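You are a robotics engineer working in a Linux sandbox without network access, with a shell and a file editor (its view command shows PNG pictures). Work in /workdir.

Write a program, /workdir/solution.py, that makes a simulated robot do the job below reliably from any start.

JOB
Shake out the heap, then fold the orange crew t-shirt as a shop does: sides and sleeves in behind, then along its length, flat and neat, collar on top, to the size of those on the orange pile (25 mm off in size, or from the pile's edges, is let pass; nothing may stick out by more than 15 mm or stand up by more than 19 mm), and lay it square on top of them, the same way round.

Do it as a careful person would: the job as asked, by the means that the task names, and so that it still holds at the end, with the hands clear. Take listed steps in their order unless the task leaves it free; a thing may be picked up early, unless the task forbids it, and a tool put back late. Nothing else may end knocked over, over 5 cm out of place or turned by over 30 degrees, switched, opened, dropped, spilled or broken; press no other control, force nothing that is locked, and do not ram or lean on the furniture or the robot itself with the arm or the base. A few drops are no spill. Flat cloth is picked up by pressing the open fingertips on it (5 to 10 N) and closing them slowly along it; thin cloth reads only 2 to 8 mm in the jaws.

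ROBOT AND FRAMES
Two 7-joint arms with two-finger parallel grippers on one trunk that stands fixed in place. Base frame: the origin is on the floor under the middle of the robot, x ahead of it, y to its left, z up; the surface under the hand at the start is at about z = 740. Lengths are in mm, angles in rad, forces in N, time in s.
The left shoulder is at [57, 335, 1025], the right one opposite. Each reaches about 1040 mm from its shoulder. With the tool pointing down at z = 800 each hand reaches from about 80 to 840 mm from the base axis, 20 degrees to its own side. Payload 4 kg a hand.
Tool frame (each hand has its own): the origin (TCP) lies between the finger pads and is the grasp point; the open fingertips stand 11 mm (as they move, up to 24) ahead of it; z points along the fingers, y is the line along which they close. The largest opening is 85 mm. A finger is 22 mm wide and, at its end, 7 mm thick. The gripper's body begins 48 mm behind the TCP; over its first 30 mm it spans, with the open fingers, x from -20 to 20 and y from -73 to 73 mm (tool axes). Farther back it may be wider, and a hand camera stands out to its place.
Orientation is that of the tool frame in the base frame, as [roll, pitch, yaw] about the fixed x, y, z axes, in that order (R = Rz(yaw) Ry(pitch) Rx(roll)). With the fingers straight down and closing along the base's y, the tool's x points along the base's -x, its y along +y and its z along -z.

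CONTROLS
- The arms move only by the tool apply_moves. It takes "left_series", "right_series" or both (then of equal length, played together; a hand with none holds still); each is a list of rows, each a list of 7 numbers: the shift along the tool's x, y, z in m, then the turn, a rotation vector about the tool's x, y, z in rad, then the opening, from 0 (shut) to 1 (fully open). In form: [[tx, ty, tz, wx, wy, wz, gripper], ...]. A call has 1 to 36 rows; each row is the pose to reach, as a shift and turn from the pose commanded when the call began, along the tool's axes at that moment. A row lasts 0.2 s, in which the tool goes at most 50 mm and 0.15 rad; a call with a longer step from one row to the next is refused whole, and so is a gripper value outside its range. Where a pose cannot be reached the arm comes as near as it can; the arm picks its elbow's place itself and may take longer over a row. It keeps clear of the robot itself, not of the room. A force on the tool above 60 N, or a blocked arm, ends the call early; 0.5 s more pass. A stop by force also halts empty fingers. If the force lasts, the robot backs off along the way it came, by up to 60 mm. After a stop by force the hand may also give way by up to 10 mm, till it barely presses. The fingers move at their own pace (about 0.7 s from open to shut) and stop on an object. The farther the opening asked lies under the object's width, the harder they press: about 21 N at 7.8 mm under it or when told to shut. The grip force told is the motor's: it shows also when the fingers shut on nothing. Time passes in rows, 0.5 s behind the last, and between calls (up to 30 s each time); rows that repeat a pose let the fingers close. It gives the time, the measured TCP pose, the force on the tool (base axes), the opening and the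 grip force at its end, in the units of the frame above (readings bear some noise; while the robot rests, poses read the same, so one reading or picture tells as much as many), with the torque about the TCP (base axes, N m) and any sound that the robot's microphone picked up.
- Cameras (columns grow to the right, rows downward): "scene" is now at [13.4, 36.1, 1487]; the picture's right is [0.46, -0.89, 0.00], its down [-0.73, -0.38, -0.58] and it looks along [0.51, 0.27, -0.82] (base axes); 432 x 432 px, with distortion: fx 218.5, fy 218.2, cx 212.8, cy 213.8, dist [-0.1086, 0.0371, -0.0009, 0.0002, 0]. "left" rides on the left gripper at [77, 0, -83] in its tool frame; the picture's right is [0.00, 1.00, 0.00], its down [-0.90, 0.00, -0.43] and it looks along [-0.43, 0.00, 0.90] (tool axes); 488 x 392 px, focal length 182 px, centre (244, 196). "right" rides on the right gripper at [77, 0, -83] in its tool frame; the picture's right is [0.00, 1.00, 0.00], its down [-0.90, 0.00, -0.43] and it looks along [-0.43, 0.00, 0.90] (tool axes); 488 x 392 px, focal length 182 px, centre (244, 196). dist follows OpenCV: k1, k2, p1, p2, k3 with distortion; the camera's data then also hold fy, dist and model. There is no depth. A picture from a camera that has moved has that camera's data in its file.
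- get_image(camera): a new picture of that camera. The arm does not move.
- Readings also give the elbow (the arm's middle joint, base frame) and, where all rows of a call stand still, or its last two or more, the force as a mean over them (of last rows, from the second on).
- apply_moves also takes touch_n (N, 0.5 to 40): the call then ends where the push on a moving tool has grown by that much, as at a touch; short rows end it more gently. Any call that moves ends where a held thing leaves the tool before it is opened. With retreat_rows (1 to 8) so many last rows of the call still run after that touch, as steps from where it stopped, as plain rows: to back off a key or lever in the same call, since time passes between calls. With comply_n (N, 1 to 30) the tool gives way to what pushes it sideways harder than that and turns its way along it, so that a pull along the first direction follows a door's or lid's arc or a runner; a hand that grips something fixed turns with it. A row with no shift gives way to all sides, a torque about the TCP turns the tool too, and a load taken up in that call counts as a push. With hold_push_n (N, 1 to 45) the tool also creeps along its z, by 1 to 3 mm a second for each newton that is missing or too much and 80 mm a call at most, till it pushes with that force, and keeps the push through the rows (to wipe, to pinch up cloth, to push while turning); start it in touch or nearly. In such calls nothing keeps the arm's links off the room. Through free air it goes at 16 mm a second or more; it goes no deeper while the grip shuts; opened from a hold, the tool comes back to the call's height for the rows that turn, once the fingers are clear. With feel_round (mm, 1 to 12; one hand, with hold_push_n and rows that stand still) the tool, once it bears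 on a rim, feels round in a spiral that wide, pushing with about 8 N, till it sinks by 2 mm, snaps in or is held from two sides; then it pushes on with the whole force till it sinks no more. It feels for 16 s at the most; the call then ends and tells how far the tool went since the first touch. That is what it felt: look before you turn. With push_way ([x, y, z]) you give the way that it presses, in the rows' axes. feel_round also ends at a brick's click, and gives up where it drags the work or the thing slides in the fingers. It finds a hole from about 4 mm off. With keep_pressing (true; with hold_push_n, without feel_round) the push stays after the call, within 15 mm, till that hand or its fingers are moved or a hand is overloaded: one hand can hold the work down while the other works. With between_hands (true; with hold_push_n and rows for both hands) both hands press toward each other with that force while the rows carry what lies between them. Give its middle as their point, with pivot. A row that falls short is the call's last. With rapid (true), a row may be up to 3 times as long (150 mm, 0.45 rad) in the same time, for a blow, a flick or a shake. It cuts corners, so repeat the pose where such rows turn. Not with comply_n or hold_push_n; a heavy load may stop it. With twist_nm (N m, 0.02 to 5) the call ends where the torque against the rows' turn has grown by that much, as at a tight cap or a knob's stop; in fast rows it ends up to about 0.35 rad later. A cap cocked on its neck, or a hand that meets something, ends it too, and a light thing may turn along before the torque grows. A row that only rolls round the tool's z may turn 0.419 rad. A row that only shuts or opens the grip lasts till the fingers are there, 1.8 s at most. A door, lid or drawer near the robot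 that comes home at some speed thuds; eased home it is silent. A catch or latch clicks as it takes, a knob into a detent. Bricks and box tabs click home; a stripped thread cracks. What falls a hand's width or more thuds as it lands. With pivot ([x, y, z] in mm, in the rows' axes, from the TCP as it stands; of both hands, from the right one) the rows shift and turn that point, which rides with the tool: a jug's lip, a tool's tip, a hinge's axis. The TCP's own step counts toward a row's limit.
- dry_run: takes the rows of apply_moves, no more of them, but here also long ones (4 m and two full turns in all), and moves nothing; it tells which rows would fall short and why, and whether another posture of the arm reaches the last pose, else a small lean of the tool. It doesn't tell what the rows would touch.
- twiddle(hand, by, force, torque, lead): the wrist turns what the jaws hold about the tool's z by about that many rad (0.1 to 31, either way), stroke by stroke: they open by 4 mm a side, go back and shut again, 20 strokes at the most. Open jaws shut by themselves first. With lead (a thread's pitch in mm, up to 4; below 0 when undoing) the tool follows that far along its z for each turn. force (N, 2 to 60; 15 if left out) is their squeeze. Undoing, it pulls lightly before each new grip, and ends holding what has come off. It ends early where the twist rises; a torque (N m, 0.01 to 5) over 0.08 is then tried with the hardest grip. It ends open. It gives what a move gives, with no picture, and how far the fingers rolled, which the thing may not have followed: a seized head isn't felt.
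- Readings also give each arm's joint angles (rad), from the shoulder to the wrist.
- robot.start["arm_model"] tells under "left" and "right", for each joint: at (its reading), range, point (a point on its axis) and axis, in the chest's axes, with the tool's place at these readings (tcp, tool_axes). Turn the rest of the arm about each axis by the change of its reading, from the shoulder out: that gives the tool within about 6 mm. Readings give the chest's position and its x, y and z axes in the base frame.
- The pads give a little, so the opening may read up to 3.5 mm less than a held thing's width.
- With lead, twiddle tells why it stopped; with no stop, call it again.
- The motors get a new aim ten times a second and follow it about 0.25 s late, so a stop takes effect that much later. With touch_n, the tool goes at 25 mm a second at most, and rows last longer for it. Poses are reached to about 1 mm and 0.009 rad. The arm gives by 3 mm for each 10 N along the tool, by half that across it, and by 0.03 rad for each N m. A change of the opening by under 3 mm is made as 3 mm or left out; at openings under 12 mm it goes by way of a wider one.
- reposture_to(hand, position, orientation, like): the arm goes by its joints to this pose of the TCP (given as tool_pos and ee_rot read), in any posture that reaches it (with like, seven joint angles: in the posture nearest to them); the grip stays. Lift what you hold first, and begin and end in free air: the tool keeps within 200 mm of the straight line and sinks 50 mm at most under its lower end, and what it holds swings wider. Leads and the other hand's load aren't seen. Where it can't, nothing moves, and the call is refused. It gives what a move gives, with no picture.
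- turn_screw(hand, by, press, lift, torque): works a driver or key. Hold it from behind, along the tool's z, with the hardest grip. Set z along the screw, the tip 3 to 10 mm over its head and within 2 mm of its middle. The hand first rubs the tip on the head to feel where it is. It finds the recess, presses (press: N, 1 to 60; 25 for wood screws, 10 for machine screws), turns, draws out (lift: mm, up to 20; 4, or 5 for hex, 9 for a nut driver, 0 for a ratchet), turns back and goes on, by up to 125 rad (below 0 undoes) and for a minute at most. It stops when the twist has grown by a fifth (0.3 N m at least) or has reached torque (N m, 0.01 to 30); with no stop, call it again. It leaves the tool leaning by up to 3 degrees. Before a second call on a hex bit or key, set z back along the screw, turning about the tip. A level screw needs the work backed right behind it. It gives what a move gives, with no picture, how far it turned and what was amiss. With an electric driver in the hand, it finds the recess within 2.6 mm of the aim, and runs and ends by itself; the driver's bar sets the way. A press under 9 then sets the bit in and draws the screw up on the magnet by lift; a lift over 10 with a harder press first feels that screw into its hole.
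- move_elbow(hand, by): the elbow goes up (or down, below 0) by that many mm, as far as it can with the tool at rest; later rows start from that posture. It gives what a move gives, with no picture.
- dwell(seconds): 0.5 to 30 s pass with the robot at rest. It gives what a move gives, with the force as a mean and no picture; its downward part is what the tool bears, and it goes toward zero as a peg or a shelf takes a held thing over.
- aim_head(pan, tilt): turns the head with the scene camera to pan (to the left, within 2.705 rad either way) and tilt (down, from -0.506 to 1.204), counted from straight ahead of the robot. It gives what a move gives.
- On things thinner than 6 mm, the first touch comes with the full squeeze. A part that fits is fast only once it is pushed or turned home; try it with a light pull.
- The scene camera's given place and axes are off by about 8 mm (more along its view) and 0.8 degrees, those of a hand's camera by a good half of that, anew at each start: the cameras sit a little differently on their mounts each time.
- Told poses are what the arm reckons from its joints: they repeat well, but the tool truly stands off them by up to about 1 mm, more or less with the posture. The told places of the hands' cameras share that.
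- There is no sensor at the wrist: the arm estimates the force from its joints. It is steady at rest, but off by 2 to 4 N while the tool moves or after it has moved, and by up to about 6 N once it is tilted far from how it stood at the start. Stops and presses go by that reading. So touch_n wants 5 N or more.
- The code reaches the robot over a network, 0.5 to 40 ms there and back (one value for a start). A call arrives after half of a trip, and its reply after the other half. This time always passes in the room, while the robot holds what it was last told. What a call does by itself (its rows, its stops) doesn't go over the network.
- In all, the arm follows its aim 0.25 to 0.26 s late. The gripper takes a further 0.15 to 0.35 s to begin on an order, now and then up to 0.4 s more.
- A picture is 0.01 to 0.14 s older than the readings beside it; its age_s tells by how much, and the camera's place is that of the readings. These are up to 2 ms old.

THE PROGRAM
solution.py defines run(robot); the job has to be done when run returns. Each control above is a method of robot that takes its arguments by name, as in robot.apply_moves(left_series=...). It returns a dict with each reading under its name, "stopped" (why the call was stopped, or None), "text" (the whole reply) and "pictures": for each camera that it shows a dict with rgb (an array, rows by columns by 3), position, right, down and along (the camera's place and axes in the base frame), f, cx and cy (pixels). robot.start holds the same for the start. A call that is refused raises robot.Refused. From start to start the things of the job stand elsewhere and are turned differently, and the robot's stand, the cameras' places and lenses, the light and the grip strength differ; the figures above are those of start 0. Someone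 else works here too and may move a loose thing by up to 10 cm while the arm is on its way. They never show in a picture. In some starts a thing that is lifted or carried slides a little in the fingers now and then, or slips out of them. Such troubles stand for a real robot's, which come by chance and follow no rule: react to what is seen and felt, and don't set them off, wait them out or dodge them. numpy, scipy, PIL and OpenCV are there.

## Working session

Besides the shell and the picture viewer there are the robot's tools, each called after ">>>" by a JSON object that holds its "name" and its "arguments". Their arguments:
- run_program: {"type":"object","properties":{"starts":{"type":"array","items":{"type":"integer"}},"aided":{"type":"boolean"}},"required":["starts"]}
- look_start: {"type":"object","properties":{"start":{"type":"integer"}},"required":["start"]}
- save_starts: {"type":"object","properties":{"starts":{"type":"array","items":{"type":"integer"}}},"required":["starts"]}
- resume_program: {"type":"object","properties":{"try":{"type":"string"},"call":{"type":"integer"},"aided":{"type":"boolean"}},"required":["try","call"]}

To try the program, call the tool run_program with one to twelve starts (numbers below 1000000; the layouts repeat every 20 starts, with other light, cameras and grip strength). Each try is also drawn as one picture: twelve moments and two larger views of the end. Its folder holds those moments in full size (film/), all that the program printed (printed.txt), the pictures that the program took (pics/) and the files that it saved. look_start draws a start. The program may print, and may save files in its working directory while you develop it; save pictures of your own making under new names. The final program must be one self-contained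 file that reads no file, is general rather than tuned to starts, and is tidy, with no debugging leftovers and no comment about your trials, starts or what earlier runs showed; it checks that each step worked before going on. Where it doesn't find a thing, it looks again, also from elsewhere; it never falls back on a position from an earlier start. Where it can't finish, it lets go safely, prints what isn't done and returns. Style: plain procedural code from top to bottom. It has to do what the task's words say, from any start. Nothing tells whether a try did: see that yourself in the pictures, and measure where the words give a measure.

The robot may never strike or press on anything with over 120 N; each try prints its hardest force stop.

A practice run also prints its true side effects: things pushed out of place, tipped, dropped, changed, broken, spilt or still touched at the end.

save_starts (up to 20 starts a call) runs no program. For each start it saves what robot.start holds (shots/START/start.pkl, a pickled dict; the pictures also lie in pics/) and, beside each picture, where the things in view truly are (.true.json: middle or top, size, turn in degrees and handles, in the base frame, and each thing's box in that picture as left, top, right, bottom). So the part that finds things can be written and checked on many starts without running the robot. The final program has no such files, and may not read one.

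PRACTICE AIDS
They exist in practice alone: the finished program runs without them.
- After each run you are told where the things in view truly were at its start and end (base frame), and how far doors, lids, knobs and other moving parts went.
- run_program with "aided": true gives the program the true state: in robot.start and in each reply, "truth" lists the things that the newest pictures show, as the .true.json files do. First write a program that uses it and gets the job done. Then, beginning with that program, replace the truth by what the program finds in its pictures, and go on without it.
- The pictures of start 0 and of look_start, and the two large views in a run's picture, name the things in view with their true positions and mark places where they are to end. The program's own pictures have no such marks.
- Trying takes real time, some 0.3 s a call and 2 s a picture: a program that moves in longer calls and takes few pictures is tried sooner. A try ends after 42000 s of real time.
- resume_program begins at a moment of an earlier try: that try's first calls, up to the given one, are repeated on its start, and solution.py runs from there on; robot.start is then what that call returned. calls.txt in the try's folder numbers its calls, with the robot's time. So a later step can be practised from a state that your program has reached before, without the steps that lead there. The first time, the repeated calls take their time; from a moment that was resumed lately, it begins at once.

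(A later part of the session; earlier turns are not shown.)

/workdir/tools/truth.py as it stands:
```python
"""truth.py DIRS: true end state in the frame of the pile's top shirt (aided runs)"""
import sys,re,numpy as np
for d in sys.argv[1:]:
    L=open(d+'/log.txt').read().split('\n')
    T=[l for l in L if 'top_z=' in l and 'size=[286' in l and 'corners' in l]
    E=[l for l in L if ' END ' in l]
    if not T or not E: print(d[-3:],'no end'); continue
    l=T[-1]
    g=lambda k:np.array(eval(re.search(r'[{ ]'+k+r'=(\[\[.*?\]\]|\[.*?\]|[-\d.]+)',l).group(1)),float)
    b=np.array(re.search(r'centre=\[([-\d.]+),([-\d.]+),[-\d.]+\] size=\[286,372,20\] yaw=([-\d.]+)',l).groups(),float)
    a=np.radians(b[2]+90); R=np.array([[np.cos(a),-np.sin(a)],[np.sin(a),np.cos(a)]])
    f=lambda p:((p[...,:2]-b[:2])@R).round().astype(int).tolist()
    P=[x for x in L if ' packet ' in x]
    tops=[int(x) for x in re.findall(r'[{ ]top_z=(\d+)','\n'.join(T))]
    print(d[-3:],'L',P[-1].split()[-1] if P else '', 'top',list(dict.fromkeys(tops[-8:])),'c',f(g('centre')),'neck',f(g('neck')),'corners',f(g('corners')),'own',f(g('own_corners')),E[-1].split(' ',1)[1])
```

```bash
cd /workdir && ls -la --time-style=full-iso runs/021_start253 runs/021_start252 runs/021_start257; for d in runs/021_start???; do echo "== $d $(tail -1 $d/log.txt | cut -c1-20) $(grep -o ' t[0-9]*$' $d/log.txt | tail -1)"; grep -E " (camera|pile|drawn|hem|packet|askew|bumps|SETBACK|END|REFUSED) " $d/log.txt | cut -c1-150;  awk '/ hem /{f=1} f&&/ short /' $d/log.txt | cut -c1-150; done
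```

```text
runs/021_start252:
total 108
drwxr-xr-x   2 agent agent  4096 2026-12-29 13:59:40.313538461 +0000 .
drwxr-xr-x 178 agent agent  4096 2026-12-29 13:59:40.301538462 +0000 ..
-rw-r--r--   1 agent agent  4110 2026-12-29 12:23:06.826252433 +0000 arms.json
-rw-r--r--   1 agent agent 20311 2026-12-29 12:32:18.610661220 +0000 log.txt
-rw-r--r--   1 agent agent     0 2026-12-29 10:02:22.550365280 +0000 printed.txt
-rw-r--r--   1 agent agent 70559 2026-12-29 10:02:21.968259504 +0000 solution.py

runs/021_start253:
total 1116
drwxr-xr-x   2 agent agent    4096 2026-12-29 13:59:40.381538458 +0000 .
drwxr-xr-x 178 agent agent    4096 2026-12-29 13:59:40.301538462 +0000 ..
-rw-r--r--   1 agent agent    3869 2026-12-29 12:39:13.042678700 +0000 arms.json
-rw-r--r--   1 agent agent    2733 1970-01-01 00:00:00.000000000 +0000 calls.txt
-rw-r--r--   1 agent agent 1014253 1970-01-01 00:00:00.000000000 +0000 film.png
-rw-r--r--   1 agent agent   30101 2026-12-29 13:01:10.490734268 +0000 log.txt
-rw-r--r--   1 agent agent      83 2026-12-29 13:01:10.494734268 +0000 printed.txt
-rw-r--r--   1 agent agent   70559 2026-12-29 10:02:23.238284292 +0000 solution.py

runs/021_start257:
total 104
drwxr-xr-x   2 agent agent  4096 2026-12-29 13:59:40.313538461 +0000 .
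drwxr-xr-x 178 agent agent  4096 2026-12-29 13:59:40.301538462 +0000 ..
-rw-r--r--   1 agent agent  3378 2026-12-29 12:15:31.517994951 +0000 arms.json
-rw-r--r--   1 agent agent 18466 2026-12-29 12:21:04.378632782 +0000 log.txt
-rw-r--r--   1 agent agent     0 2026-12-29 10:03:18.920884389 +0000 printed.txt
-rw-r--r--   1 agent agent 70559 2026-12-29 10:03:18.394861213 +0000 solution.py
== runs/021_start223 132.9   . clear_hand  t8958
7.1 pile {origin=[613,-315] angle=-0.00 size=[346,270] top=779}
9.5 camera 0.01 92116 90796
10.7 pile {origin=[613,-315] angle=0.00 size=[351,272] top=779}
76.9 drawn 3.60 [-2.26,-0.83,-0.30,-0.57,-3.65,-2.52,-0.84,-1.32,0.69,-1.05,-2.40,-1.61,-1.10,-2.13,-0.93,-2.11,-1.81,-2.66,0.06,-1.23] [3.20,17,nan,n
85.2 drawn 3.90 [-5.35,-15,0.00,-44,-37,-35,-32,-29,-26,-26,-27,-26,-25,-25,-24,-25,-24,-23,-19,-18] [2.87,nan,nan,nan,nan,nan,11,12,13,11,10,10,6.62,
88.0 SETBACK the shirt did not open flat
== runs/021_start252 139.8   . lay_on_pil  t8995
7.5 pile {origin=[744,-194] angle=-0.18 size=[349,269] top=779}
10.1 camera 0.01 91575 90769
11.3 pile {origin=[745,-194] angle=-0.18 size=[353,273] top=779}
71.5 drawn 3.60 [-1.10,-1.81,0.00,0.00,-1.35,-0.07,-0.09,-0.95,-0.97,-0.43,0.04,1.56,1.07,0.48,0.34,1.83,0.16,1.33] [nan,nan,nan,nan,nan,nan,nan,1.14,
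108.8 hem 7.46 [-99,125] 329 107 -2.41
123.9 pile {origin=[745,-193] angle=-0.18 size=[354,273] top=779}
125.9 packet [-130,138] [-142,139] {left=320 right=325} 351
119.2 short -3.33 [2.62,-5.41,-1.21] [-15,527] 104 [nan,nan,nan,nan,nan,-0.87,-2.71,-3.32,-4.02,-3.41]
== runs/021_start253 202.6   pic right {c  t10723
7.6 pile {origin=[673,-322] angle=0.12 size=[351,273] top=779}
10.1 camera 0.02 93216 92462
11.3 pile {origin=[673,-322] angle=0.12 size=[357,277] top=779}
69.4 drawn 2.60 [3.73,5.22,3.96,-0.03,0.56,0.53,0.29,-0.00,0.34,1.00,-0.45,0.28,-0.39,0.32,0.73,0.73,0.32,0.57] [0.14,nan,nan,nan,nan,0.54,0.40,0.37,0
101.1 hem 21 [-121,108] 324 120 -32
120.1 pile {origin=[673,-322] angle=0.12 size=[357,277] top=779}
122.4 packet [-135,131] [-144,148] {left=307 right=314} 360
143.6 askew 12 {half=60 stagger=-0.57} 0.00
153.9 bumps [[51,-24,16],[-165,108,14],[28,-60,12],[70,13,11],[21,6.00,11]]
169.6 bumps [[36,120,10],[52,-25,10],[-159,120,10],[-108,120,10],[-62,120,7.99]]
182.5 bumps [[49,-39,9],[38,1.50,7.46],[55,78,5.46],[-138,120,5.46],[7.50,-29,5.43]]
198.6 bumps [[52,-36,9],[54,6.00,7.22],[28,-71,5.01],[70,-75,4.65],[43,-120,4.65]]
199.8 END 9 [21,13,14,23]
111.3 short -18 [0.36,0.35,-18] [-25,517] 92 [nan,nan,nan,nan,nan,nan,-18,-18,-18,-18]
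114.8 short -3.49 [-0.03,0.35,-3.78] [-25,485] 92 [nan,nan,nan,nan,nan,nan,nan,-3.96,-3.36,-3.43]
== runs/021_start254 186.6   pic right {c  t9833
8.3 pile {origin=[562,-183] angle=-0.18 size=[347,268] top=779}
10.8 camera 0.02 90887 89994
11.8 pile {origin=[563,-183] angle=-0.18 size=[355,275] top=779}
68.0 drawn 2.40 [-1.96,-1.94,-0.57,-2.10,-1.81,-1.33,0.57,-0.87,-1.87,0.26,-0.78,0.59,-0.28,-0.94,0.15,1.09,-0.94,-0.02] [nan,nan,nan,nan,nan,nan,nan,
97.4 hem 3.01 [-92,134] 330 116 -1.67
116.2 pile {origin=[563,-183] angle=-0.17 size=[355,275] top=779}
118.7 packet [-120,143] [-144,141] {left=325 right=330} 357
137.6 askew 0.23 {half=60 stagger=-3.84} 0.00
146.9 bumps [[18,-43,16],[-11,120,14],[-53,120,14],[30,-3.00,12],[42,-78,12]]
158.9 bumps [[4.50,-45,10],[-15,116,7.89],[15,85,7.87],[-81,-48,7.84],[39,-69,7.61]]
171.4 bumps [[9,-46,11],[-21,120,9],[9,90,9],[-63,120,9],[-105,120,7.25]]
182.7 bumps [[13,-46,11],[-12,120,9],[12,85,9],[-55,120,9],[-165,120,9]]
184.0 END 11 [29,9,-5.23,4.55]
108.3 short -10 [-0.11,-4.13,-8] [-23,556] 83 [nan,nan,nan,nan,-6.87,-8,-10,-10,-11,-11]
111.7 short 4.29 [-3.00,-4.73,7.10] [-23,538] 83 [nan,nan,nan,nan,nan,6.99,6.38,4.29,2.78,0.89]
== runs/021_start255 199.3   pic right {c  t10627
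8.3 pile {origin=[527,-202] angle=-0.02 size=[353,273] top=779}
10.4 camera 0.00 94524 92517
11.4 pile {origin=[527,-202] angle=-0.02 size=[353,273] top=779}
73.2 drawn 2.60 [-2.98,-3.25,-1.40,-4.25,-2.11,-1.77,-0.97,-1.56,-1.13,-0.76,-1.52,-1.40,-1.33,-0.39,-0.30,-0.37,-0.08,0.80,0.33] [1.12,0.58,0.65,0.84
111.0 hem -14 [-91,109] 327 112 -23
140.7 pile {origin=[527,-202] angle=-0.02 size=[353,274] top=779}
142.8 packet [-128,130] [-125,135] {left=334 right=343} 338
160.0 askew 3.67 {half=68 stagger=-0.93} 0.00
168.4 bumps [[-57,102,7.63],[39,12,7.63],[45,-42,7.63],[-97,90,7.55],[-18,118,6.04]]
181.6 bumps [[-165,-120,4.09],[-49,-120,4.09],[24,-52,4.09],[63,-12,4.09],[43,25,4.09]]
195.4 bumps [[-165,-105,6.00],[27,-85,4.02],[56,-120,4.02],[40,17,4.02],[-50,93,4.02]]
196.6 END 6.00 [20,7.06,5.74,16]
133.0 short -13 [-3.87,-9,-6.33] [-32,573] 72 [nan,nan,nan,nan,nan,nan,-9,-11,-13,-17]
136.3 short 2.55 [-3.90,-11,10] [-32,550] 72 [nan,nan,nan,nan,nan,nan,7.27,4.94,1.42,-2.33]
== runs/021_start256 194.8   pic right {c  t10375
8.4 pile {origin=[557,-240] angle=-0.22 size=[348,269] top=779}
11.0 camera 0.01 90967 90979
12.1 pile {origin=[557,-240] angle=-0.22 size=[349,272] top=779}
72.8 drawn 2.90 [-1.89,-1.56,-0.48,-4.30,-3.22,-1.95,-1.35,-0.56,-0.34,0.40,-0.19,-1.50,-0.87,0.26,0.65,-0.22,-0.37,-0.62,1.92] [0.01,0.71,1.07,0.62,0
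105.7 hem -1.40 [-99,117] 335 108 -10
125.2 pile {origin=[558,-241] angle=-0.22 size=[351,271] top=779}
128.0 packet [-128,131] [-133,135] {left=321 right=336} 335
145.4 askew -0.84 {half=64 stagger=-5.89} 0.00
153.2 bumps [[-3.00,120,22],[-46,120,20],[-96,112,20],[32,96,18],[66,120,17]]
165.0 bumps [[47,-30,16],[-140,120,16],[4.50,-37,16],[20,120,14],[48,88,13]]
177.7 bumps [[-7.50,120,14],[-50,120,14],[-165,120,14],[41,94,14],[-93,120,14]]
190.9 bumps [[15,120,12],[4.50,-33,12],[-125,120,12],[45,90,12],[-82,120,10]]
192.1 END 12 [10,3.72,5.52,10]
117.1 short -18 [0.60,-10,-14] [-19,581] 73 [nan,nan,nan,nan,-12,-13,-15,-18,-21,-21]
120.6 short -4.88 [0.49,-7.06,-1.12] [-19,548] 73 [nan,nan,nan,nan,nan,-0.83,-3.12,-4.57,-5.43,-6.50]
== runs/021_start257 134.5   . lay_on_pil  t8265
6.9 pile {origin=[575,-252] angle=0.21 size=[353,272] top=779}
9.4 camera 0.01 93517 92300
10.7 pile {origin=[575,-253] angle=0.21 size=[355,276] top=779}
68.2 drawn 2.30 [-2.91,-1.20,1.82,0.12,0.31,0.62,1.78,1.86,1.30,2.48,2.40,1.44,2.22,1.73,1.60,3.76,4.05,2.49,2.70] [0.97,0.82,1.21,0.84,0.67,0.49,0.40
99.3 hem 4.70 [-71,145] 339 125 2.27
118.9 pile {origin=[576,-252] angle=0.21 size=[357,276] top=779}
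120.8 packet [-117,142] [-132,129] {left=336 right=342} 346
110.9 short -18 [-0.79,-3.32,-15] [-35,583] 78 [nan,nan,nan,nan,nan,nan,-15,-17,-17,-18]
114.3 short -4.68 [0.10,-1.57,-3.58] [-35,551] 78 [nan,nan,nan,nan,nan,nan,nan,-3.86,-5.35,-4.50]
== runs/021_start258 212.3   pic right {c  t11524
6.9 pile {origin=[544,-210] angle=0.10 size=[347,268] top=779}
9.3 camera 0.02 90737 90258
10.5 pile {origin=[546,-209] angle=0.10 size=[355,274] top=779}
74.7 drawn 2.40 [-1.14,-1.18,-0.08,-2.01,-0.96,-0.21,0.05,0.97,1.57,0.77,0.01,0.08,0.38,1.59,1.01,-0.55,0.49,-0.47,-0.37] [-0.08,-0.07,0.00,0.03,-0.03
111.8 hem 2.38 [-92,127] 324 115 -7.56
131.4 pile {origin=[544,-210] angle=0.10 size=[353,274] top=779}
134.1 packet [-124,134] [-128,134] {left=321 right=329} 354
154.6 askew -3.79 {half=67 stagger=-2.42} 0.00
165.2 bumps [[33,120,16],[54,-60,16],[-9,118,14],[12,-68,12],[-72,120,12]]
179.0 bumps [[27,120,12],[-15,118,12],[57,-81,10],[-132,120,10],[51,86,9]]
193.3 bumps [[-9,120,12],[31,108,12],[57,-83,10],[-51,120,10],[-136,120,7.85]]
206.8 bumps [[31,120,11],[54,-75,9],[-12,120,9],[43,80,8],[-54,120,7.46]]
208.8 END 11 [26,3.96,6.37,13]
123.0 short -9 [-1.42,-1.06,-8] [-25,565] 65 [nan,nan,nan,nan,nan,nan,-9,-8,-9,-10]
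126.4 short -0.71 [-1.92,-5.10,2.50] [-25,549] 65 [nan,nan,nan,nan,nan,nan,1.12,-0.21,-1.40,-3.66]
== runs/021_start259 198.1   pic right {c  t10337
6.9 pile {origin=[586,-222] angle=0.09 size=[342,265] top=779}
9.9 camera 0.03 88362 87632
11.7 pile {origin=[587,-222] angle=0.09 size=[352,274] top=779}
68.3 drawn 2.00 [4.70,3.45,-0.05,-0.34,1.83,-0.17,0.58,1.48,0.85,0.17,-0.32,-0.21,-0.86,0.80,1.22,1.31,0.41,0.19] [0.54,1.44,1.27,1.13,0.91,0.58,0.21,
104.5 hem -5.21 [-91,115] 325 103 -8
122.0 pile {origin=[587,-222] angle=0.09 size=[352,274] top=779}
124.7 packet [-131,140] [-136,138] {left=333 right=336} 345
143.6 askew -12 {half=63 stagger=-0.37} 0.00
153.2 bumps [[30,92,18],[-7.50,111,16],[-84,95,16],[67,111,15],[-49,120,14]]
167.3 bumps [[-165,116,16],[-112,120,16],[36,-70,12],[31,-28,12],[-9,99,10]]
181.7 bumps [[-0.00,109,12],[41,94,12],[-80,103,10],[-39,92,10],[-121,96,10]]
194.1 bumps [[-16,117,12],[18,93,11],[-165,120,10],[-41,82,8],[-60,120,7.83]]
195.4 END 12 [31,24,-5.98,7.80]
117.3 short -2.61 [4.75,-5.70,-1.65] [-20,569] 69 [nan,nan,nan,nan,0.07,-1.62,-2.89,-3.92,-3.94,-2.61]
== runs/021_start265 203.8   pic right {c  t9932
8.3 pile {origin=[614,-203] angle=-0.06 size=[353,274] top=779}
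10.5 camera 0.00 94566 92804
12.2 pile {origin=[614,-204] angle=-0.06 size=[354,274] top=779}
76.2 drawn 4.30 [0.00,0.00,0.00,0.00,0.00,0.00,0.00,-0.39,-1.14,0.75,0.18,0.94,0.40,0.40,0.24,1.65,1.07] [nan,nan,nan,nan,nan,nan,nan,nan,nan,nan,nan,
111.0 hem 1.62 [-125,109] 323 99 -9
127.5 pile {origin=[614,-203] angle=-0.06 size=[353,274] top=779}
130.1 packet [-131,156] [-131,128] {left=320 right=332} 350
149.1 askew 0.89 {half=69 stagger=-7.80} 0.00
158.1 bumps [[-31,120,14],[23,30,14],[11,119,12],[34,-10,12],[-74,120,12]]
171.1 bumps [[-165,120,13],[117,-120,9],[3.00,10,9],[45,18,7.30],[75,-44,7.30]]
184.9 bumps [[11,12,10],[37,-21,7.73],[45,36,5.89],[7.50,-105,5.73],[75,-41,4.22]]
199.1 bumps [[13,12,9],[45,-24,7.08],[48,36,5.57],[-165,-120,5.08],[4.50,120,5.08]]
200.4 END 9 [27,11,4.86,19]
123.3 short 3.32 [-1.85,-6.19,4.58] [-1.73,546] 80 [nan,nan,nan,6.12,5.43,4.78,3.32,1.52,-0.58,-2.18]
== runs/021_start266 160.5   . clear_hand  t9636
7.2 pile {origin=[507,-187] angle=-0.27 size=[349,269] top=779}
10.3 camera 0.02 91441 90334
12.1 pile {origin=[508,-187] angle=-0.26 size=[354,274] top=779}
73.7 drawn 3.10 [-0.54,0.15,2.18,-1.35,-0.63,-1.15,-0.14,0.59,0.50,0.15,-0.53,1.22,0.71,1.19,1.21,0.22,0.45] [-0.20,nan,nan,nan,nan,nan,1.56,1.31,1.39
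109.4 hem 10 [-80,141] 337 105 16
124.6 pile {origin=[508,-187] angle=-0.27 size=[354,274] top=779}
127.3 packet [-118,141] [-139,134] {left=344 right=344} 339
145.5 askew 1.99 {half=63 stagger=-1.96} 0.00
148.9 SETBACK a hand could not get to its place
154.3 pile {origin=[488,-180] angle=-0.26 size=[394,274] top=779}
157.3 SETBACK the shirt is not to be seen on the table
119.5 short 0.72 [-4.10,1.01,1.19] [-14,540] 110 [nan,nan,nan,nan,nan,0.77,0.72,1.58,0.73,-1.34]
== runs/021_start267 184.4   pic right {c  t9987
6.9 pile {origin=[570,-300] angle=0.05 size=[355,276] top=779}
9.5 camera -0.02 96625 95005
10.5 pile {origin=[571,-300] angle=0.06 size=[352,272] top=779}
74.0 drawn 2.90 [0.18,0.11,0.00,0.00,0.00,0.00,-1.45,-1.45,-2.11,-0.81,-0.36,-0.83,-1.31,-2.01,0.02,-1.97,-1.63,-1.57] [nan,nan,nan,nan,nan,nan,nan,na
103.3 hem 0.02 [-88,134] 344 117 -3.05
122.9 pile {origin=[571,-300] angle=0.06 size=[352,272] top=779}
126.0 packet [-124,143] [-136,135] {left=335 right=350} 341
144.6 askew 1.17 {half=63 stagger=-8} 0.00
153.8 bumps [[24,3.00,13],[-21,120,11],[22,120,11],[-142,120,11],[48,-32,10]]
166.9 bumps [[-165,-120,12],[3.00,4.50,10],[-57,120,7.56],[65,120,7.56],[-15,120,7.55]]
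180.7 bumps [[3.00,1.50,9],[-117,120,6.58],[40,120,6.58],[-56,120,6.57],[37,-22,6.28]]
181.8 END 9 [18,9,1.63,19]
114.7 short -12 [-1.42,-7.60,-7.88] [-26,606] 65 [nan,nan,nan,nan,-6.97,-7.27,-9,-12,-14,-15]
118.1 short -2.14 [-1.62,-10,1.89] [-26,585] 65 [nan,nan,nan,nan,4.21,1.04,-1.09,-2.70,-5.34,-8]
```

```bash
cd /workdir && python3 tools/truth.py runs/021_start??? 2>&1 | cut -c1-220; ls view | tail -5; ls runs/*/pics -d 2>/dev/null | head
```

```text
223 no end
252 no end
253 L 360 top [815, 812] c [-26, 4] neck [167, 19] corners [[-191, 128], [-187, -132], [157, -139], [150, 151]] own [[98, 68], [94, -59], [64, -20], [72, 6]] END 9 [21,13,14,23]
254 L 357 top [814, 813] c [-44, 1] neck [151, -9] corners [[-202, -126], [138, -132], [135, 134], [-200, 128]] own [[70, 37], [83, -68], [14, -46], [64, 3]] END 11 [29,9,-5.23,4.55]
255 L 338 top [819, 817] c [-28, 4] neck [165, -5] corners [[-194, 112], [-183, -116], [142, -137], [138, 149]] own [[76, -2], [97, -90], [64, -39], [96, 1]] END 6.00 [20,7.06,5.74,16]
256 L 335 top [821, 819, 816] c [-17, 7] neck [161, -5] corners [[-168, -118], [153, -138], [145, 141], [-176, 134]] own [[121, 133], [138, -48], [76, -13], [45, -57]] END 12 [10,3.72,5.52,10]
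257 no end
258 L 354 top [819, 815, 814] c [-30, 5] neck [163, 5] corners [[-186, 135], [-195, -115], [144, -126], [147, 137]] own [[99, 77], [68, -69], [64, -85], [76, -14]] END 11 [26,3.96,6.37,13]
259 L 345 top [821, 815, 811] c [-44, -2] neck [148, -7] corners [[-200, 131], [-203, -132], [123, -164], [124, 124]] own [[94, 70], [41, -89], [55, -30], [28, -17]] END 12 [31,24,-5.98,7.80]
265 L 350 top [819, 813] c [-30, 1] neck [164, -30] corners [[-180, -142], [179, -109], [132, 136], [-195, 129]] own [[66, 138], [87, -34], [65, 50], [14, 20]] END 9 [27,11,4.86,19]
266 no end
267 L 341 top [821, 817, 815] c [-26, 9] neck [161, -18] corners [[-186, 129], [-173, -125], [147, -128], [139, 123]] own [[102, 90], [130, -54], [16, -2], [66, -11]] END 9 [18,9,1.63,19]
th.png
tp.png
tr.png
wide.png
x.png
runs/002_start1/pics
```

```bash
cd /workdir && mkdir -p /tmp/w1; echo == 266; awk '/ packet /{f=1} f' runs/021_start266/log.txt | cut -c1-290 | head -24; echo == 252; tail -4 runs/021_start252/log.txt | cut -c1-290; echo == 257; tail -4 runs/021_start257/log.txt | cut -c1-290
```

```text
== 266
127.3 packet [-118,141] [-139,134] {left=344 right=344} 339
127.3 pinch {left=[559,277] right=[574,151]} 64 0
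130.9   . press_and_shut<pinch 10 | l [560,290,765] F[-1, 1, 3] w64.5 lag2 q[-0.6, 1.0, -0.5, 1.5, -0.2, 0.8, 1.8] | r [579,138,766] F[-1, 0, 3] w63.9 lag4 q[0.1, 1.6, -1.6, 1.0, 1.1, 1.1, 0.6]  t7913
133.6   . press_and_shut<pinch 2 | l [559,292,770] F[0, 0, 7] w10.5 lag4 q[-0.6, 1.0, -0.5, 1.5, -0.2, 0.8, 1.8] | r [578,136,772] F[-1, 3, 8] w8.1 lag7 q[0.1, 1.6, -1.6, 1.0, 1.1, 1.1, 0.6]  t8199
135.1   . press_and_shut<pinch 4 | l [559,292,790] F[1, 1, -4] w9.9 lag2 q[-0.6, 1.0, -0.5, 1.5, -0.2, 0.9, 1.7] | r [578,135,791] F[1, 0, -1] w7.8 lag3 q[0.1, 1.6, -1.6, 1.0, 1.1, 1.2, 0.6]  t8390
137.6   . lift_onto_pile<persist 10 | l [395,271,1164] F[-1, 0, -5] w9.6 lag1 q[-1.1, 0.1, -0.8, 1.6, -0.6, 1.6, 1.7] | r [413,116,1161] F[-1, 2, -1] w7.8 lag2 q[0.0, 0.9, -1.9, 1.2, 0.9, 1.4, 0.2]  t8685
137.6   pic scene {centre=[427,201,1011] corners=[[374,310,1131],[403,79,1115],[486,90,847],[472,318,862]] top_z=1173 own_corners=[[456,255,868],[444,177,855],[423,155,976],[411,231,964]] lies_open=0.09 neck=[502,211,840]}
137.6 drag 65
141.2   . lay_on_pile<lift_onto_pile 14 | l [755,-174,1155] F[1, 4, -3] w8.4 lag2 q[0.2, 0.9, -0.7, 0.8, 0.1, 0.6, 1.6] | r [717,-325,1155] F[0, 1, 0] w7.1 lag3 q[-0.9, 1.2, -2.0, 1.6, 1.6, 1.0, 0.7]  t9048
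145.5   . lay_on_pile<lift_onto_pile 15 | l [375,-69,821] F[5, 2, -1] w8.4 lag2 q[0.1, 0.9, -0.8, 1.9, -0.1, 0.3, 1.3] | r [340,-225,821] F[1, 2, 2] w7.1 lag4 q[-1.1, 1.5, -1.7, 2.5, 1.6, 1.0, -0.2]  t9463
145.5   pic scene {centre=[478,-175,795] corners=[[320,-258,814],[616,-340,780],[668,-97,793],[376,-25,802]] top_z=830 own_corners=[[615,-165,787],[623,-235,782],[512,-227,788],[534,-157,785]] lies_open=0.24 neck=[650,-215,781]}
145.5 drift [-1.00,0.00] [-1.00,-4.97] 272 89
145.5 askew 1.99 {half=63 stagger=-1.96} 0.00
148.0   . let_go<lay_on_pile 4 | l [328,-56,824] F[2, 2, 0] w30.4 lag96 q[0.1, 0.8, -0.8, 2.1, -0.1, 0.2, 1.3] | r [336,-224,822] F[1, 1, -1] w30.4 lag109 q[-1.1, 1.3, -1.6, 2.5, 1.6, 0.7, -0.2]  t9564
148.9   . let_go<lay_on_pile 4 | l [328,-58,856] F[0, 0, -2] w30.4 lag64 q[0.0, 0.7, -0.8, 2.1, -0.1, 0.2, 1.3] | r [328,-222,844] F[-1, 1, -2] w30.4 lag85 q[-1.1, 1.1, -1.5, 2.5, 1.4, 0.5, -0.1]  t9597
148.9 SETBACK a hand could not get to its place
151.0   . let_go<free_hands 4 | l [329,-57,956] F[0, 3, -3] w40.3 lag0 q[-0.1, 0.5, -0.9, 2.0, -0.2, 0.5, 1.2] | r [328,-221,944] F[0, 0, -1] w40.3 lag1 q[-1.2, 1.1, -2.0, 2.4, 0.9, 0.9, 0.1]  t9619
154.3   . picture_from_above<find_pile 10 | l [482,660,1149] F[0, 2, -1] w85.2 lag3 q[-0.8, 0.4, -0.3, 1.1, 0.1, 1.4, -0.1] | r [416,-185,1136] F[0, 1, -2] w85.2 lag3 q[-0.6, 0.3, -1.4, 1.5, 0.4, 1.5, -0.8]  t9624
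154.3   pic right {centre=[476,-174,794] corners=[[304,-260,788],[616,-340,780],[669,-97,791],[343,-20,802]] top_z=823 own_corners=[[615,-165,787],[623,-235,782],[512,-227,788],[534,-157,785]] lies_open=0.26 neck=[650,-215,781]}
154.3 pile {origin=[488,-180] angle=-0.26 size=[394,274] top=779}
157.3   . picture_from_above<lift_onto_pile 4 | l [483,660,1149] F[0, 0, -3] w85.2 lag3 q[-0.8, 0.4, -0.3, 1.1, 0.1, 1.4, -0.1] | r [348,151,1137] F[-1, 0, -1] w85.2 lag1 q[0.8, 0.7, -1.0, 0.7, 0.8, 1.9, -1.4]  t9630
157.3   pic right {centre=[476,-174,794] corners=[[304,-260,788],[616,-340,780],[669,-97,791],[343,-20,802]] top_z=823 own_corners=[[615,-165,787],[623,-235,782],[512,-227,788],[534,-157,785]] lies_open=0.26 neck=[650,-215,781]}
157.3 SETBACK the shirt is not to be seen on the table
160.5   . clear_hands<run 5 | l [483,660,1149] F[0, 1, -1] w85.2 lag3 q[-0.8, 0.4, -0.3, 1.1, 0.1, 1.4, -0.1] | r [422,-338,1201] F[0, 0, -1] w85.2 lag3 q[-0.9, 0.3, -1.3, 1.2, 0.3, 1.9, -0.3]  t9636
== 252
136.7   . lift_onto_pile<persist 10 | l [398,290,1176] F[2, 0, 1] w7.2 lag1 q[-0.9, 0.1, -0.6, 1.5, -0.5, 1.7, 1.8] | r [409,140,1172] F[0, 0, 1] w7.2 lag2 q[0.1, 0.9, -1.8, 1.2, 0.9, 1.4, 0.1]  t8438
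136.7   pic scene {centre=[426,212,1015] corners=[[357,339,902],[404,81,1166],[509,103,848],[482,340,862]] top_z=1191 own_corners=[[436,307,871],[429,158,867],[432,111,924],[408,186,991]] lies_open=0.11 neck=[520,225,837]}
136.7 drag 13
139.8   . lay_on_pile<lift_onto_pile 9 | l [724,24,1164] F[1, -3, 0] w6.8 lag1 q[-0.2, 0.6, -0.8, 1.4, -0.5, 0.3, 2.0] | r [712,-123,1162] F[0, -1, 0] w6.8 lag2 q[-0.6, 1.1, -1.9, 1.5, 1.6, 0.9, 0.6]  t8995
== 257
130.5   . lift_onto_pile<persist 10 | l [403,216,1175] F[2, 1, -2] w8.1 lag2 q[-1.3, 0.6, -1.9, 1.6, 0.2, 1.3, 0.8] | r [427,51,1165] F[-2, 0, 0] w6.4 lag2 q[-0.1, 1.0, -2.0, 1.3, 0.9, 1.5, 0.2]  t7927
130.5   pic scene {centre=[403,137,1008] corners=[[308,242,889],[394,13,858],[445,14,1115],[426,250,1141]] top_z=1180 own_corners=[[374,204,860],[376,71,846],[402,91,912],[376,108,933]] lies_open=0.08 neck=[406,144,824]}
130.5 drag 65
134.5   . lay_on_pile<lift_onto_pile 13 | l [792,-120,1166] F[1, 0, 0] w8.1 lag1 q[0.3, 0.8, -0.7, 0.9, 1.1, 0.6, 0.4] | r [826,-283,1159] F[0, 0, -2] w6.4 lag3 q[-0.5, 1.4, -2.3, 0.7, 1.3, 1.3, 1.7]  t8265
```

```bash
cd /workdir && awk '/ depth /{f=1} f' runs/021_start223/log.txt | cut -c1-420 | head -70
```

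```text
47.8 depth 454
51.0   . lay_down<lay_from_far_ends 9 | l [363,811,1249] F[2, -1, -1] w3.6 lag1 q[-0.6, 0.2, 0.5, 1.2, -0.2, 1.2, -0.2] | r [226,110,1251] F[-1, 2, -1] w6.3 lag2 q[1.6, 0.1, 0.4, 1.2, -0.1, 1.5, -1.4]  t2177
51.0 lay
51.0   pic scene {centre=[299,426,1082] corners=[[203,123,1228],[255,106,1231],[372,839,1256],[367,841,1246]] top_z=1260 own_corners=[[367,841,1246],[289,514,923],[223,133,1224],[296,546,775]] lies_open=0.12 neck=[241,222,962]}
55.2   . lay_down<lay_from_far_ends 13 | l [842,492,791] F[2, 0, -1] w3.6 lag3 q[0.0, 1.3, 0.5, 0.6, -0.2, 1.0, -0.8] | r [401,-60,826] F[0, 1, -2] w6.0 lag3 q[1.0, 0.6, 0.4, 1.9, -0.4, 0.7, -1.0]  t2432
56.1   . spread_out<lay_down 1 | l [842,491,772] F[1, 0, 2] w3.6 lag2 q[0.0, 1.3, 0.5, 0.6, -0.2, 1.0, -0.8]  t2482
59.0   . spread_out<lay_down 4 | l [843,491,868] F[0, 1, -1] w51.6 lag3 q[0.0, 1.2, 0.5, 0.5, -0.2, 1.2, -0.8]  t2732
62.8   . look<shake_out 7 | l [307,382,1293] F[1, 1, -1] w85.2 lag2 q[0.2, -0.4, 0.3, 1.4, 0.1, 1.7, 0.1]  t3173
62.8   pic left {centre=[506,243,751] corners=[[253,219,742],[426,-85,794],[873,485,743],[358,546,750]] top_z=825 own_corners=[[869,495,746],[419,402,750],[400,-47,794],[341,524,741]] lies_open=0.59 neck=[288,150,742]}
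62.8   pic scene {centre=[506,243,751] corners=[[253,219,742],[426,-85,794],[873,485,743],[358,546,750]] top_z=825 own_corners=[[869,495,746],[419,402,750],[400,-47,794],[341,524,741]] lies_open=0.59 neck=[288,150,742]}
62.8 head [-0.23,-0.44,1.55,-0.43,-1.54,0.92] 190 0.85
62.8 FIT {score=1248 origin=[940,268] angle=1.75 ink=0.00 face=None area=210 neck=0.88 sh=[0.81,0.92] sl=[0.21,0.83] side=[0.00,0.86] hem=[0.00,0.37]}
62.8 crease [-0.91,228] 3.24 4.04 [-225,593]
62.8 faint 5.04 3.21
62.8 faint 6.78 3.34
62.8 flap 209 481
62.8   pic scene {centre=[506,243,751] corners=[[253,219,742],[426,-85,794],[873,485,743],[358,546,750]] top_z=825 own_corners=[[869,495,746],[419,402,750],[400,-47,794],[341,524,741]] lies_open=0.59 neck=[288,150,742]}
62.8 pinch [446,386] 0 0
65.8   . press_and_shut<pinch_flap 9 | l [446,388,772] F[0, 2, 1] w25.2 lag2 q[-0.0, 0.6, 0.1, 2.0, -0.2, 0.5, -1.2]  t3472
67.3   . press_and_shut<pinch_flap 2 | l [446,388,771] F[-1, 0, 0] w1.5 lag3 q[-0.0, 0.6, 0.1, 2.0, -0.2, 0.5, -1.2]  t3610
69.4   . press_and_shut<pinch_flap 4 | l [446,389,795] F[0, 1, 0] w1.5 lag3 q[-0.0, 0.6, 0.2, 2.0, -0.2, 0.5, -1.2]  t3801
70.1   . spread_out<pinch_flap 1 | l [445,389,774] F[1, -2, 1] w1.5 lag3 q[-0.0, 0.6, 0.2, 2.0, -0.2, 0.5, -1.2]  t3871
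71.8   . spread_out<pinch_flap 3 | l [445,389,811] F[-1, 0, -2] w25.5 lag3 q[-0.0, 0.5, 0.2, 2.0, -0.2, 0.6, -1.2]  t4031
71.8   pic scene {centre=[506,243,750] corners=[[252,218,742],[426,-85,794],[873,484,743],[359,545,750]] top_z=825 own_corners=[[868,494,746],[417,402,751],[400,-47,794],[342,523,741]] lies_open=0.59 neck=[287,149,742]}
71.8 pinch [457,358] 24 1
73.2   . press_and_shut<pinch_flap 4 | l [457,360,770] F[-1, 0, -1] w30.3 lag3 q[0.0, 0.7, 0.2, 2.0, -0.2, 0.5, -1.2]  t4157
74.7   . press_and_shut<pinch_flap 2 | l [457,361,769] F[0, -1, 2] w3.9 lag3 q[0.0, 0.7, 0.2, 2.0, -0.2, 0.5, -1.2]  t4314
76.0   . press_and_shut<pinch_flap 4 | l [456,361,794] F[3, 0, -1] w3.6 lag3 q[0.1, 0.6, 0.2, 2.0, -0.2, 0.5, -1.2]  t4456
76.9   . pinch_flap<open_flap 2 | l [486,343,813] F[0, 0, -1] w3.6 lag3 q[0.1, 0.6, 0.2, 1.9, -0.2, 0.7, -1.3]  t4543
76.9   pic scene {centre=[508,240,753] corners=[[257,220,742],[426,-85,795],[872,480,743],[386,532,746]] top_z=825 own_corners=[[867,490,746],[456,380,774],[400,-47,794],[381,505,754]] lies_open=0.56 neck=[292,150,742]}
76.9 drawn 3.60 [-2.26,-0.83,-0.30,-0.57,-3.65,-2.52,-0.84,-1.32,0.69,-1.05,-2.40,-1.61,-1.10,-2.13,-0.93,-2.11,-1.81,-2.66,0.06,-1.23] [3.20,17,nan,nan,33,33,32,29,28,25,24,25,24,23,23,23,23,22,20,19]
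77.7   . pinch_flap<open_flap 1 | l [457,361,794] F[1, 1, 0] w3.6 lag3 q[0.1, 0.6, 0.2, 2.0, -0.2, 0.5, -1.2]  t4634
78.5   . spread_out<pinch_flap 1 | l [456,360,774] F[0, 1, 1] w3.6 lag3 q[0.0, 0.6, 0.2, 2.0, -0.2, 0.5, -1.2]  t4721
80.0   . spread_out<pinch_flap 3 | l [456,361,811] F[1, 0, 0] w24.3 lag3 q[0.1, 0.6, 0.2, 2.0, -0.2, 0.6, -1.2]  t4884
80.0   pic scene {centre=[506,240,751] corners=[[256,219,742],[426,-85,795],[872,479,743],[386,532,746]] top_z=825 own_corners=[[867,490,746],[431,401,747],[400,-47,794],[381,506,754]] lies_open=0.56 neck=[292,150,742]}
80.0 pinch [455,339] 48 0
81.4   . press_and_shut<pinch_flap 4 | l [454,341,771] F[-2, 1, 2] w24.9 lag3 q[0.1, 0.6, 0.2, 2.0, -0.2, 0.5, -1.2]  t5014
82.9   . press_and_shut<pinch_flap 2 | l [454,342,771] F[0, -1, 2] w4.8 lag3 q[0.1, 0.6, 0.2, 2.0, -0.2, 0.5, -1.2]  t5173
84.2   . press_and_shut<pinch_flap 4 | l [454,342,796] F[3, 1, -2] w3.9 lag3 q[0.1, 0.6, 0.2, 2.0, -0.2, 0.5, -1.3]  t5368
85.2   . pinch_flap<open_flap 2 | l [483,325,815] F[-1, 1, 1] w3.9 lag3 q[0.2, 0.6, 0.2, 1.9, -0.2, 0.7, -1.3]  t5473
85.2   pic scene {centre=[507,238,754] corners=[[285,72,742],[426,-85,795],[868,478,747],[396,526,749]] top_z=825 own_corners=[[863,489,748],[468,377,765],[400,-47,794],[390,500,756]] lies_open=0.53 neck=[300,152,742]}
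85.2 drawn 3.90 [-5.35,-15,0.00,-44,-37,-35,-32,-29,-26,-26,-27,-26,-25,-25,-24,-25,-24,-23,-19,-18] [2.87,nan,nan,nan,nan,nan,11,12,13,11,10,10,6.62,6.04,4.72,4.81,5.12,4.76,3.86,3.77]
88.0   . swing_over<open_flap 11 | l [878,91,806] F[-7, -1, -1] w3.9 lag5 q[0.2, 1.2, -0.1, 0.6, 0.2, 0.8, -0.0]  t5751
88.0   pic scene {centre=[709,112,762] corners=[[383,-44,803],[435,-77,796],[954,90,770],[857,477,747]] top_z=828 own_corners=[[857,477,747],[923,125,776],[403,-47,792],[778,208,765]] lies_open=0.35 neck=[629,66,749]}
88.0 follow [0.00,0.00,0.00] 0.00 45 141
88.0 SETBACK the shirt did not open flat
90.4   . let_go<free_hands 4 | l [880,94,907] F[0, 1, -1] w39.9 lag3 q[0.2, 1.2, -0.1, 0.5, 0.1, 1.0, -0.0]  t5947
93.9   . take_lowest_point<lay_from_far_ends 11 | l [520,642,1080] F[-2, 1, 0] w39.9 lag2 q[-0.6, 0.5, 0.1, 1.1, -0.0, 1.4, 0.0] | r [451,254,1546] F[0, 1, -1] w5.1 lag2 q[0.9, 0.2, -0.1, 0.9, 0.1, 0.4, -0.1]  t6254
96.7   . shake<take_lowest_point 6 | r [451,254,1546] F[0, 0, -2] w5.1 lag2 q[0.9, 0.2, -0.1, 0.9, 0.1, 0.4, -0.1]  t6458
96.7   pic scene {centre=[472,284,1199] corners=[[378,337,1201],[437,212,953],[524,203,1004],[537,344,1016]] top_z=1579 own_corners=[[448,252,817],[551,325,1056],[460,287,1537],[462,325,944]] lies_open=0.07 neck=[393,318,1304]}
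96.7 hang right 725
99.9   . take_lowest_point<lay_from_far_ends 12 | l [474,213,1031] F[0, 2, -1] w84.9 lag3 q[-0.1, 0.1, -0.3, 2.0, 0.0, 0.7, -0.0] | r [835,82,1292] F[0, 0, -1] w5.1 lag3 q[0.5, 0.7, 0.0, 1.1, 0.0, -0.2, -0.0]  t6690
99.9   pic left {centre=[850,108,954] corners=[[608,194,742],[613,171,750],[914,25,781],[895,202,745]] top_z=1324 own_corners=[[608,194,742],[946,94,799],[859,107,1283],[873,192,741]] lies_open=0.12 neck=[832,170,1047]}
99.9 trail 240 706
102.0   . take_lowest_point<lay_from_far_ends 6 | l [475,214,1031] F[1, 0, 1] w84.9 lag3 q[0.5, 0.3, 0.3, 1.5, -0.1, 1.3, -1.4]  t6808
102.0 pinch {left=[632,183]} 50 0
104.3   . press_and_shut<pinch 8 | l [632,185,763] F[1, 1, 2] w50.1 lag2 q[0.5, 1.0, 0.5, 1.3, -0.5, 1.0, -2.4]  t7014
105.9   . press_and_shut<pinch 2 | l [632,186,766] F[2, 2, 7] w4.8 lag4 q[0.5, 1.0, 0.5, 1.3, -0.5, 1.0, -2.4]  t7134
107.4   . press_and_shut<pinch 4 | l [630,186,787] F[2, 1, 1] w4.5 lag4 q[0.5, 1.0, 0.5, 1.3, -0.5, 1.0, -2.4]  t7246
110.8   . raise_between<lay_from_far_ends 11 | l [520,651,1439] F[1, 2, -1] w4.5 lag1 q[-0.1, -0.1, 0.5, 1.3, 0.0, 0.8, -1.0] | r [521,2.90,1440] F[0, 1, -2] w4.8 lag2 q[0.9, -0.0, 0.2, 1.2, 0.0, 0.8, -0.6]  t7498
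112.8   . raise_between<lay_from_far_ends 4 | l [521,687,1438] F[0, -1, -2] w4.5 lag1 q[-0.1, -0.0, 0.5, 1.2, -0.0, 0.7, -0.9] | r [522,-33,1441] F[0, 3, 0] w4.8 lag1 q[0.8, -0.1, 0.2, 1.2, 0.0, 0.8, -0.6]  t7632
112.8 span 646 720 721
115.4   . raise_between<lay_from_far_ends 10 | l [522,687,1440] F[2, 1, -2] w4.5 lag1 q[-0.1, -0.0, 0.5, 1.3, -0.0, 0.7, -0.9] | r [522,-33,1439] F[-1, 2, 0] w4.8 lag1 q[0.8, -0.1, 0.2, 1.2, 0.0, 0.8, -0.6]  t7804
115.4   pic scene {centre=[562,294,1293] corners=[[523,711,1447],[522,-29,1431],[576,-26,1435],[533,712,1440]] top_z=1458 own_corners=[[523,711,1447],[552,372,1120],[538,-5.00,1425],[576,419,1002]] lies_open=0.15 neck=[607,89,1181]}
115.4 depth 386
117.9   . lay_down<lay_from_far_ends 9 | l [366,816,1183] F[0, 2, -3] w4.5 lag1 q[-0.6, 0.3, 0.7, 1.2, -0.3, 1.3, -0.2] | r [226,112,1184] F[0, 2, -1] w4.8 lag1 q[1.1, 0.3, -0.2, 1.1, 0.1, 1.6, -1.5]  t7955
117.9 lay
117.9   pic scene {centre=[304,423,1014] corners=[[203,120,1159],[261,102,1137],[372,841,1180],[372,841,1180]] top_z=1185 own_corners=[[372,841,1180],[326,498,846],[222,130,1156],[333,554,741]] lies_open=0.13 neck=[285,216,882]}
121.0   . lay_down<lay_from_far_ends 12 | l [814,522,792] F[0, 0, 0] w4.5 lag4 q[-0.0, 1.3, 0.6, 0.6, -0.4, 1.1, -0.6] | r [362,-37,826] F[0, 2, -2] w4.8 lag2 q[0.7, 0.6, -0.0, 1.9, 0.0, 0.7, -1.5]  t8208
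121.7   . spread_out<lay_down 1 | l [814,522,774] F[1, -1, 0] w4.5 lag4 q[-0.0, 1.3, 0.6, 0.6, -0.4, 1.1, -0.6]  t8270
```

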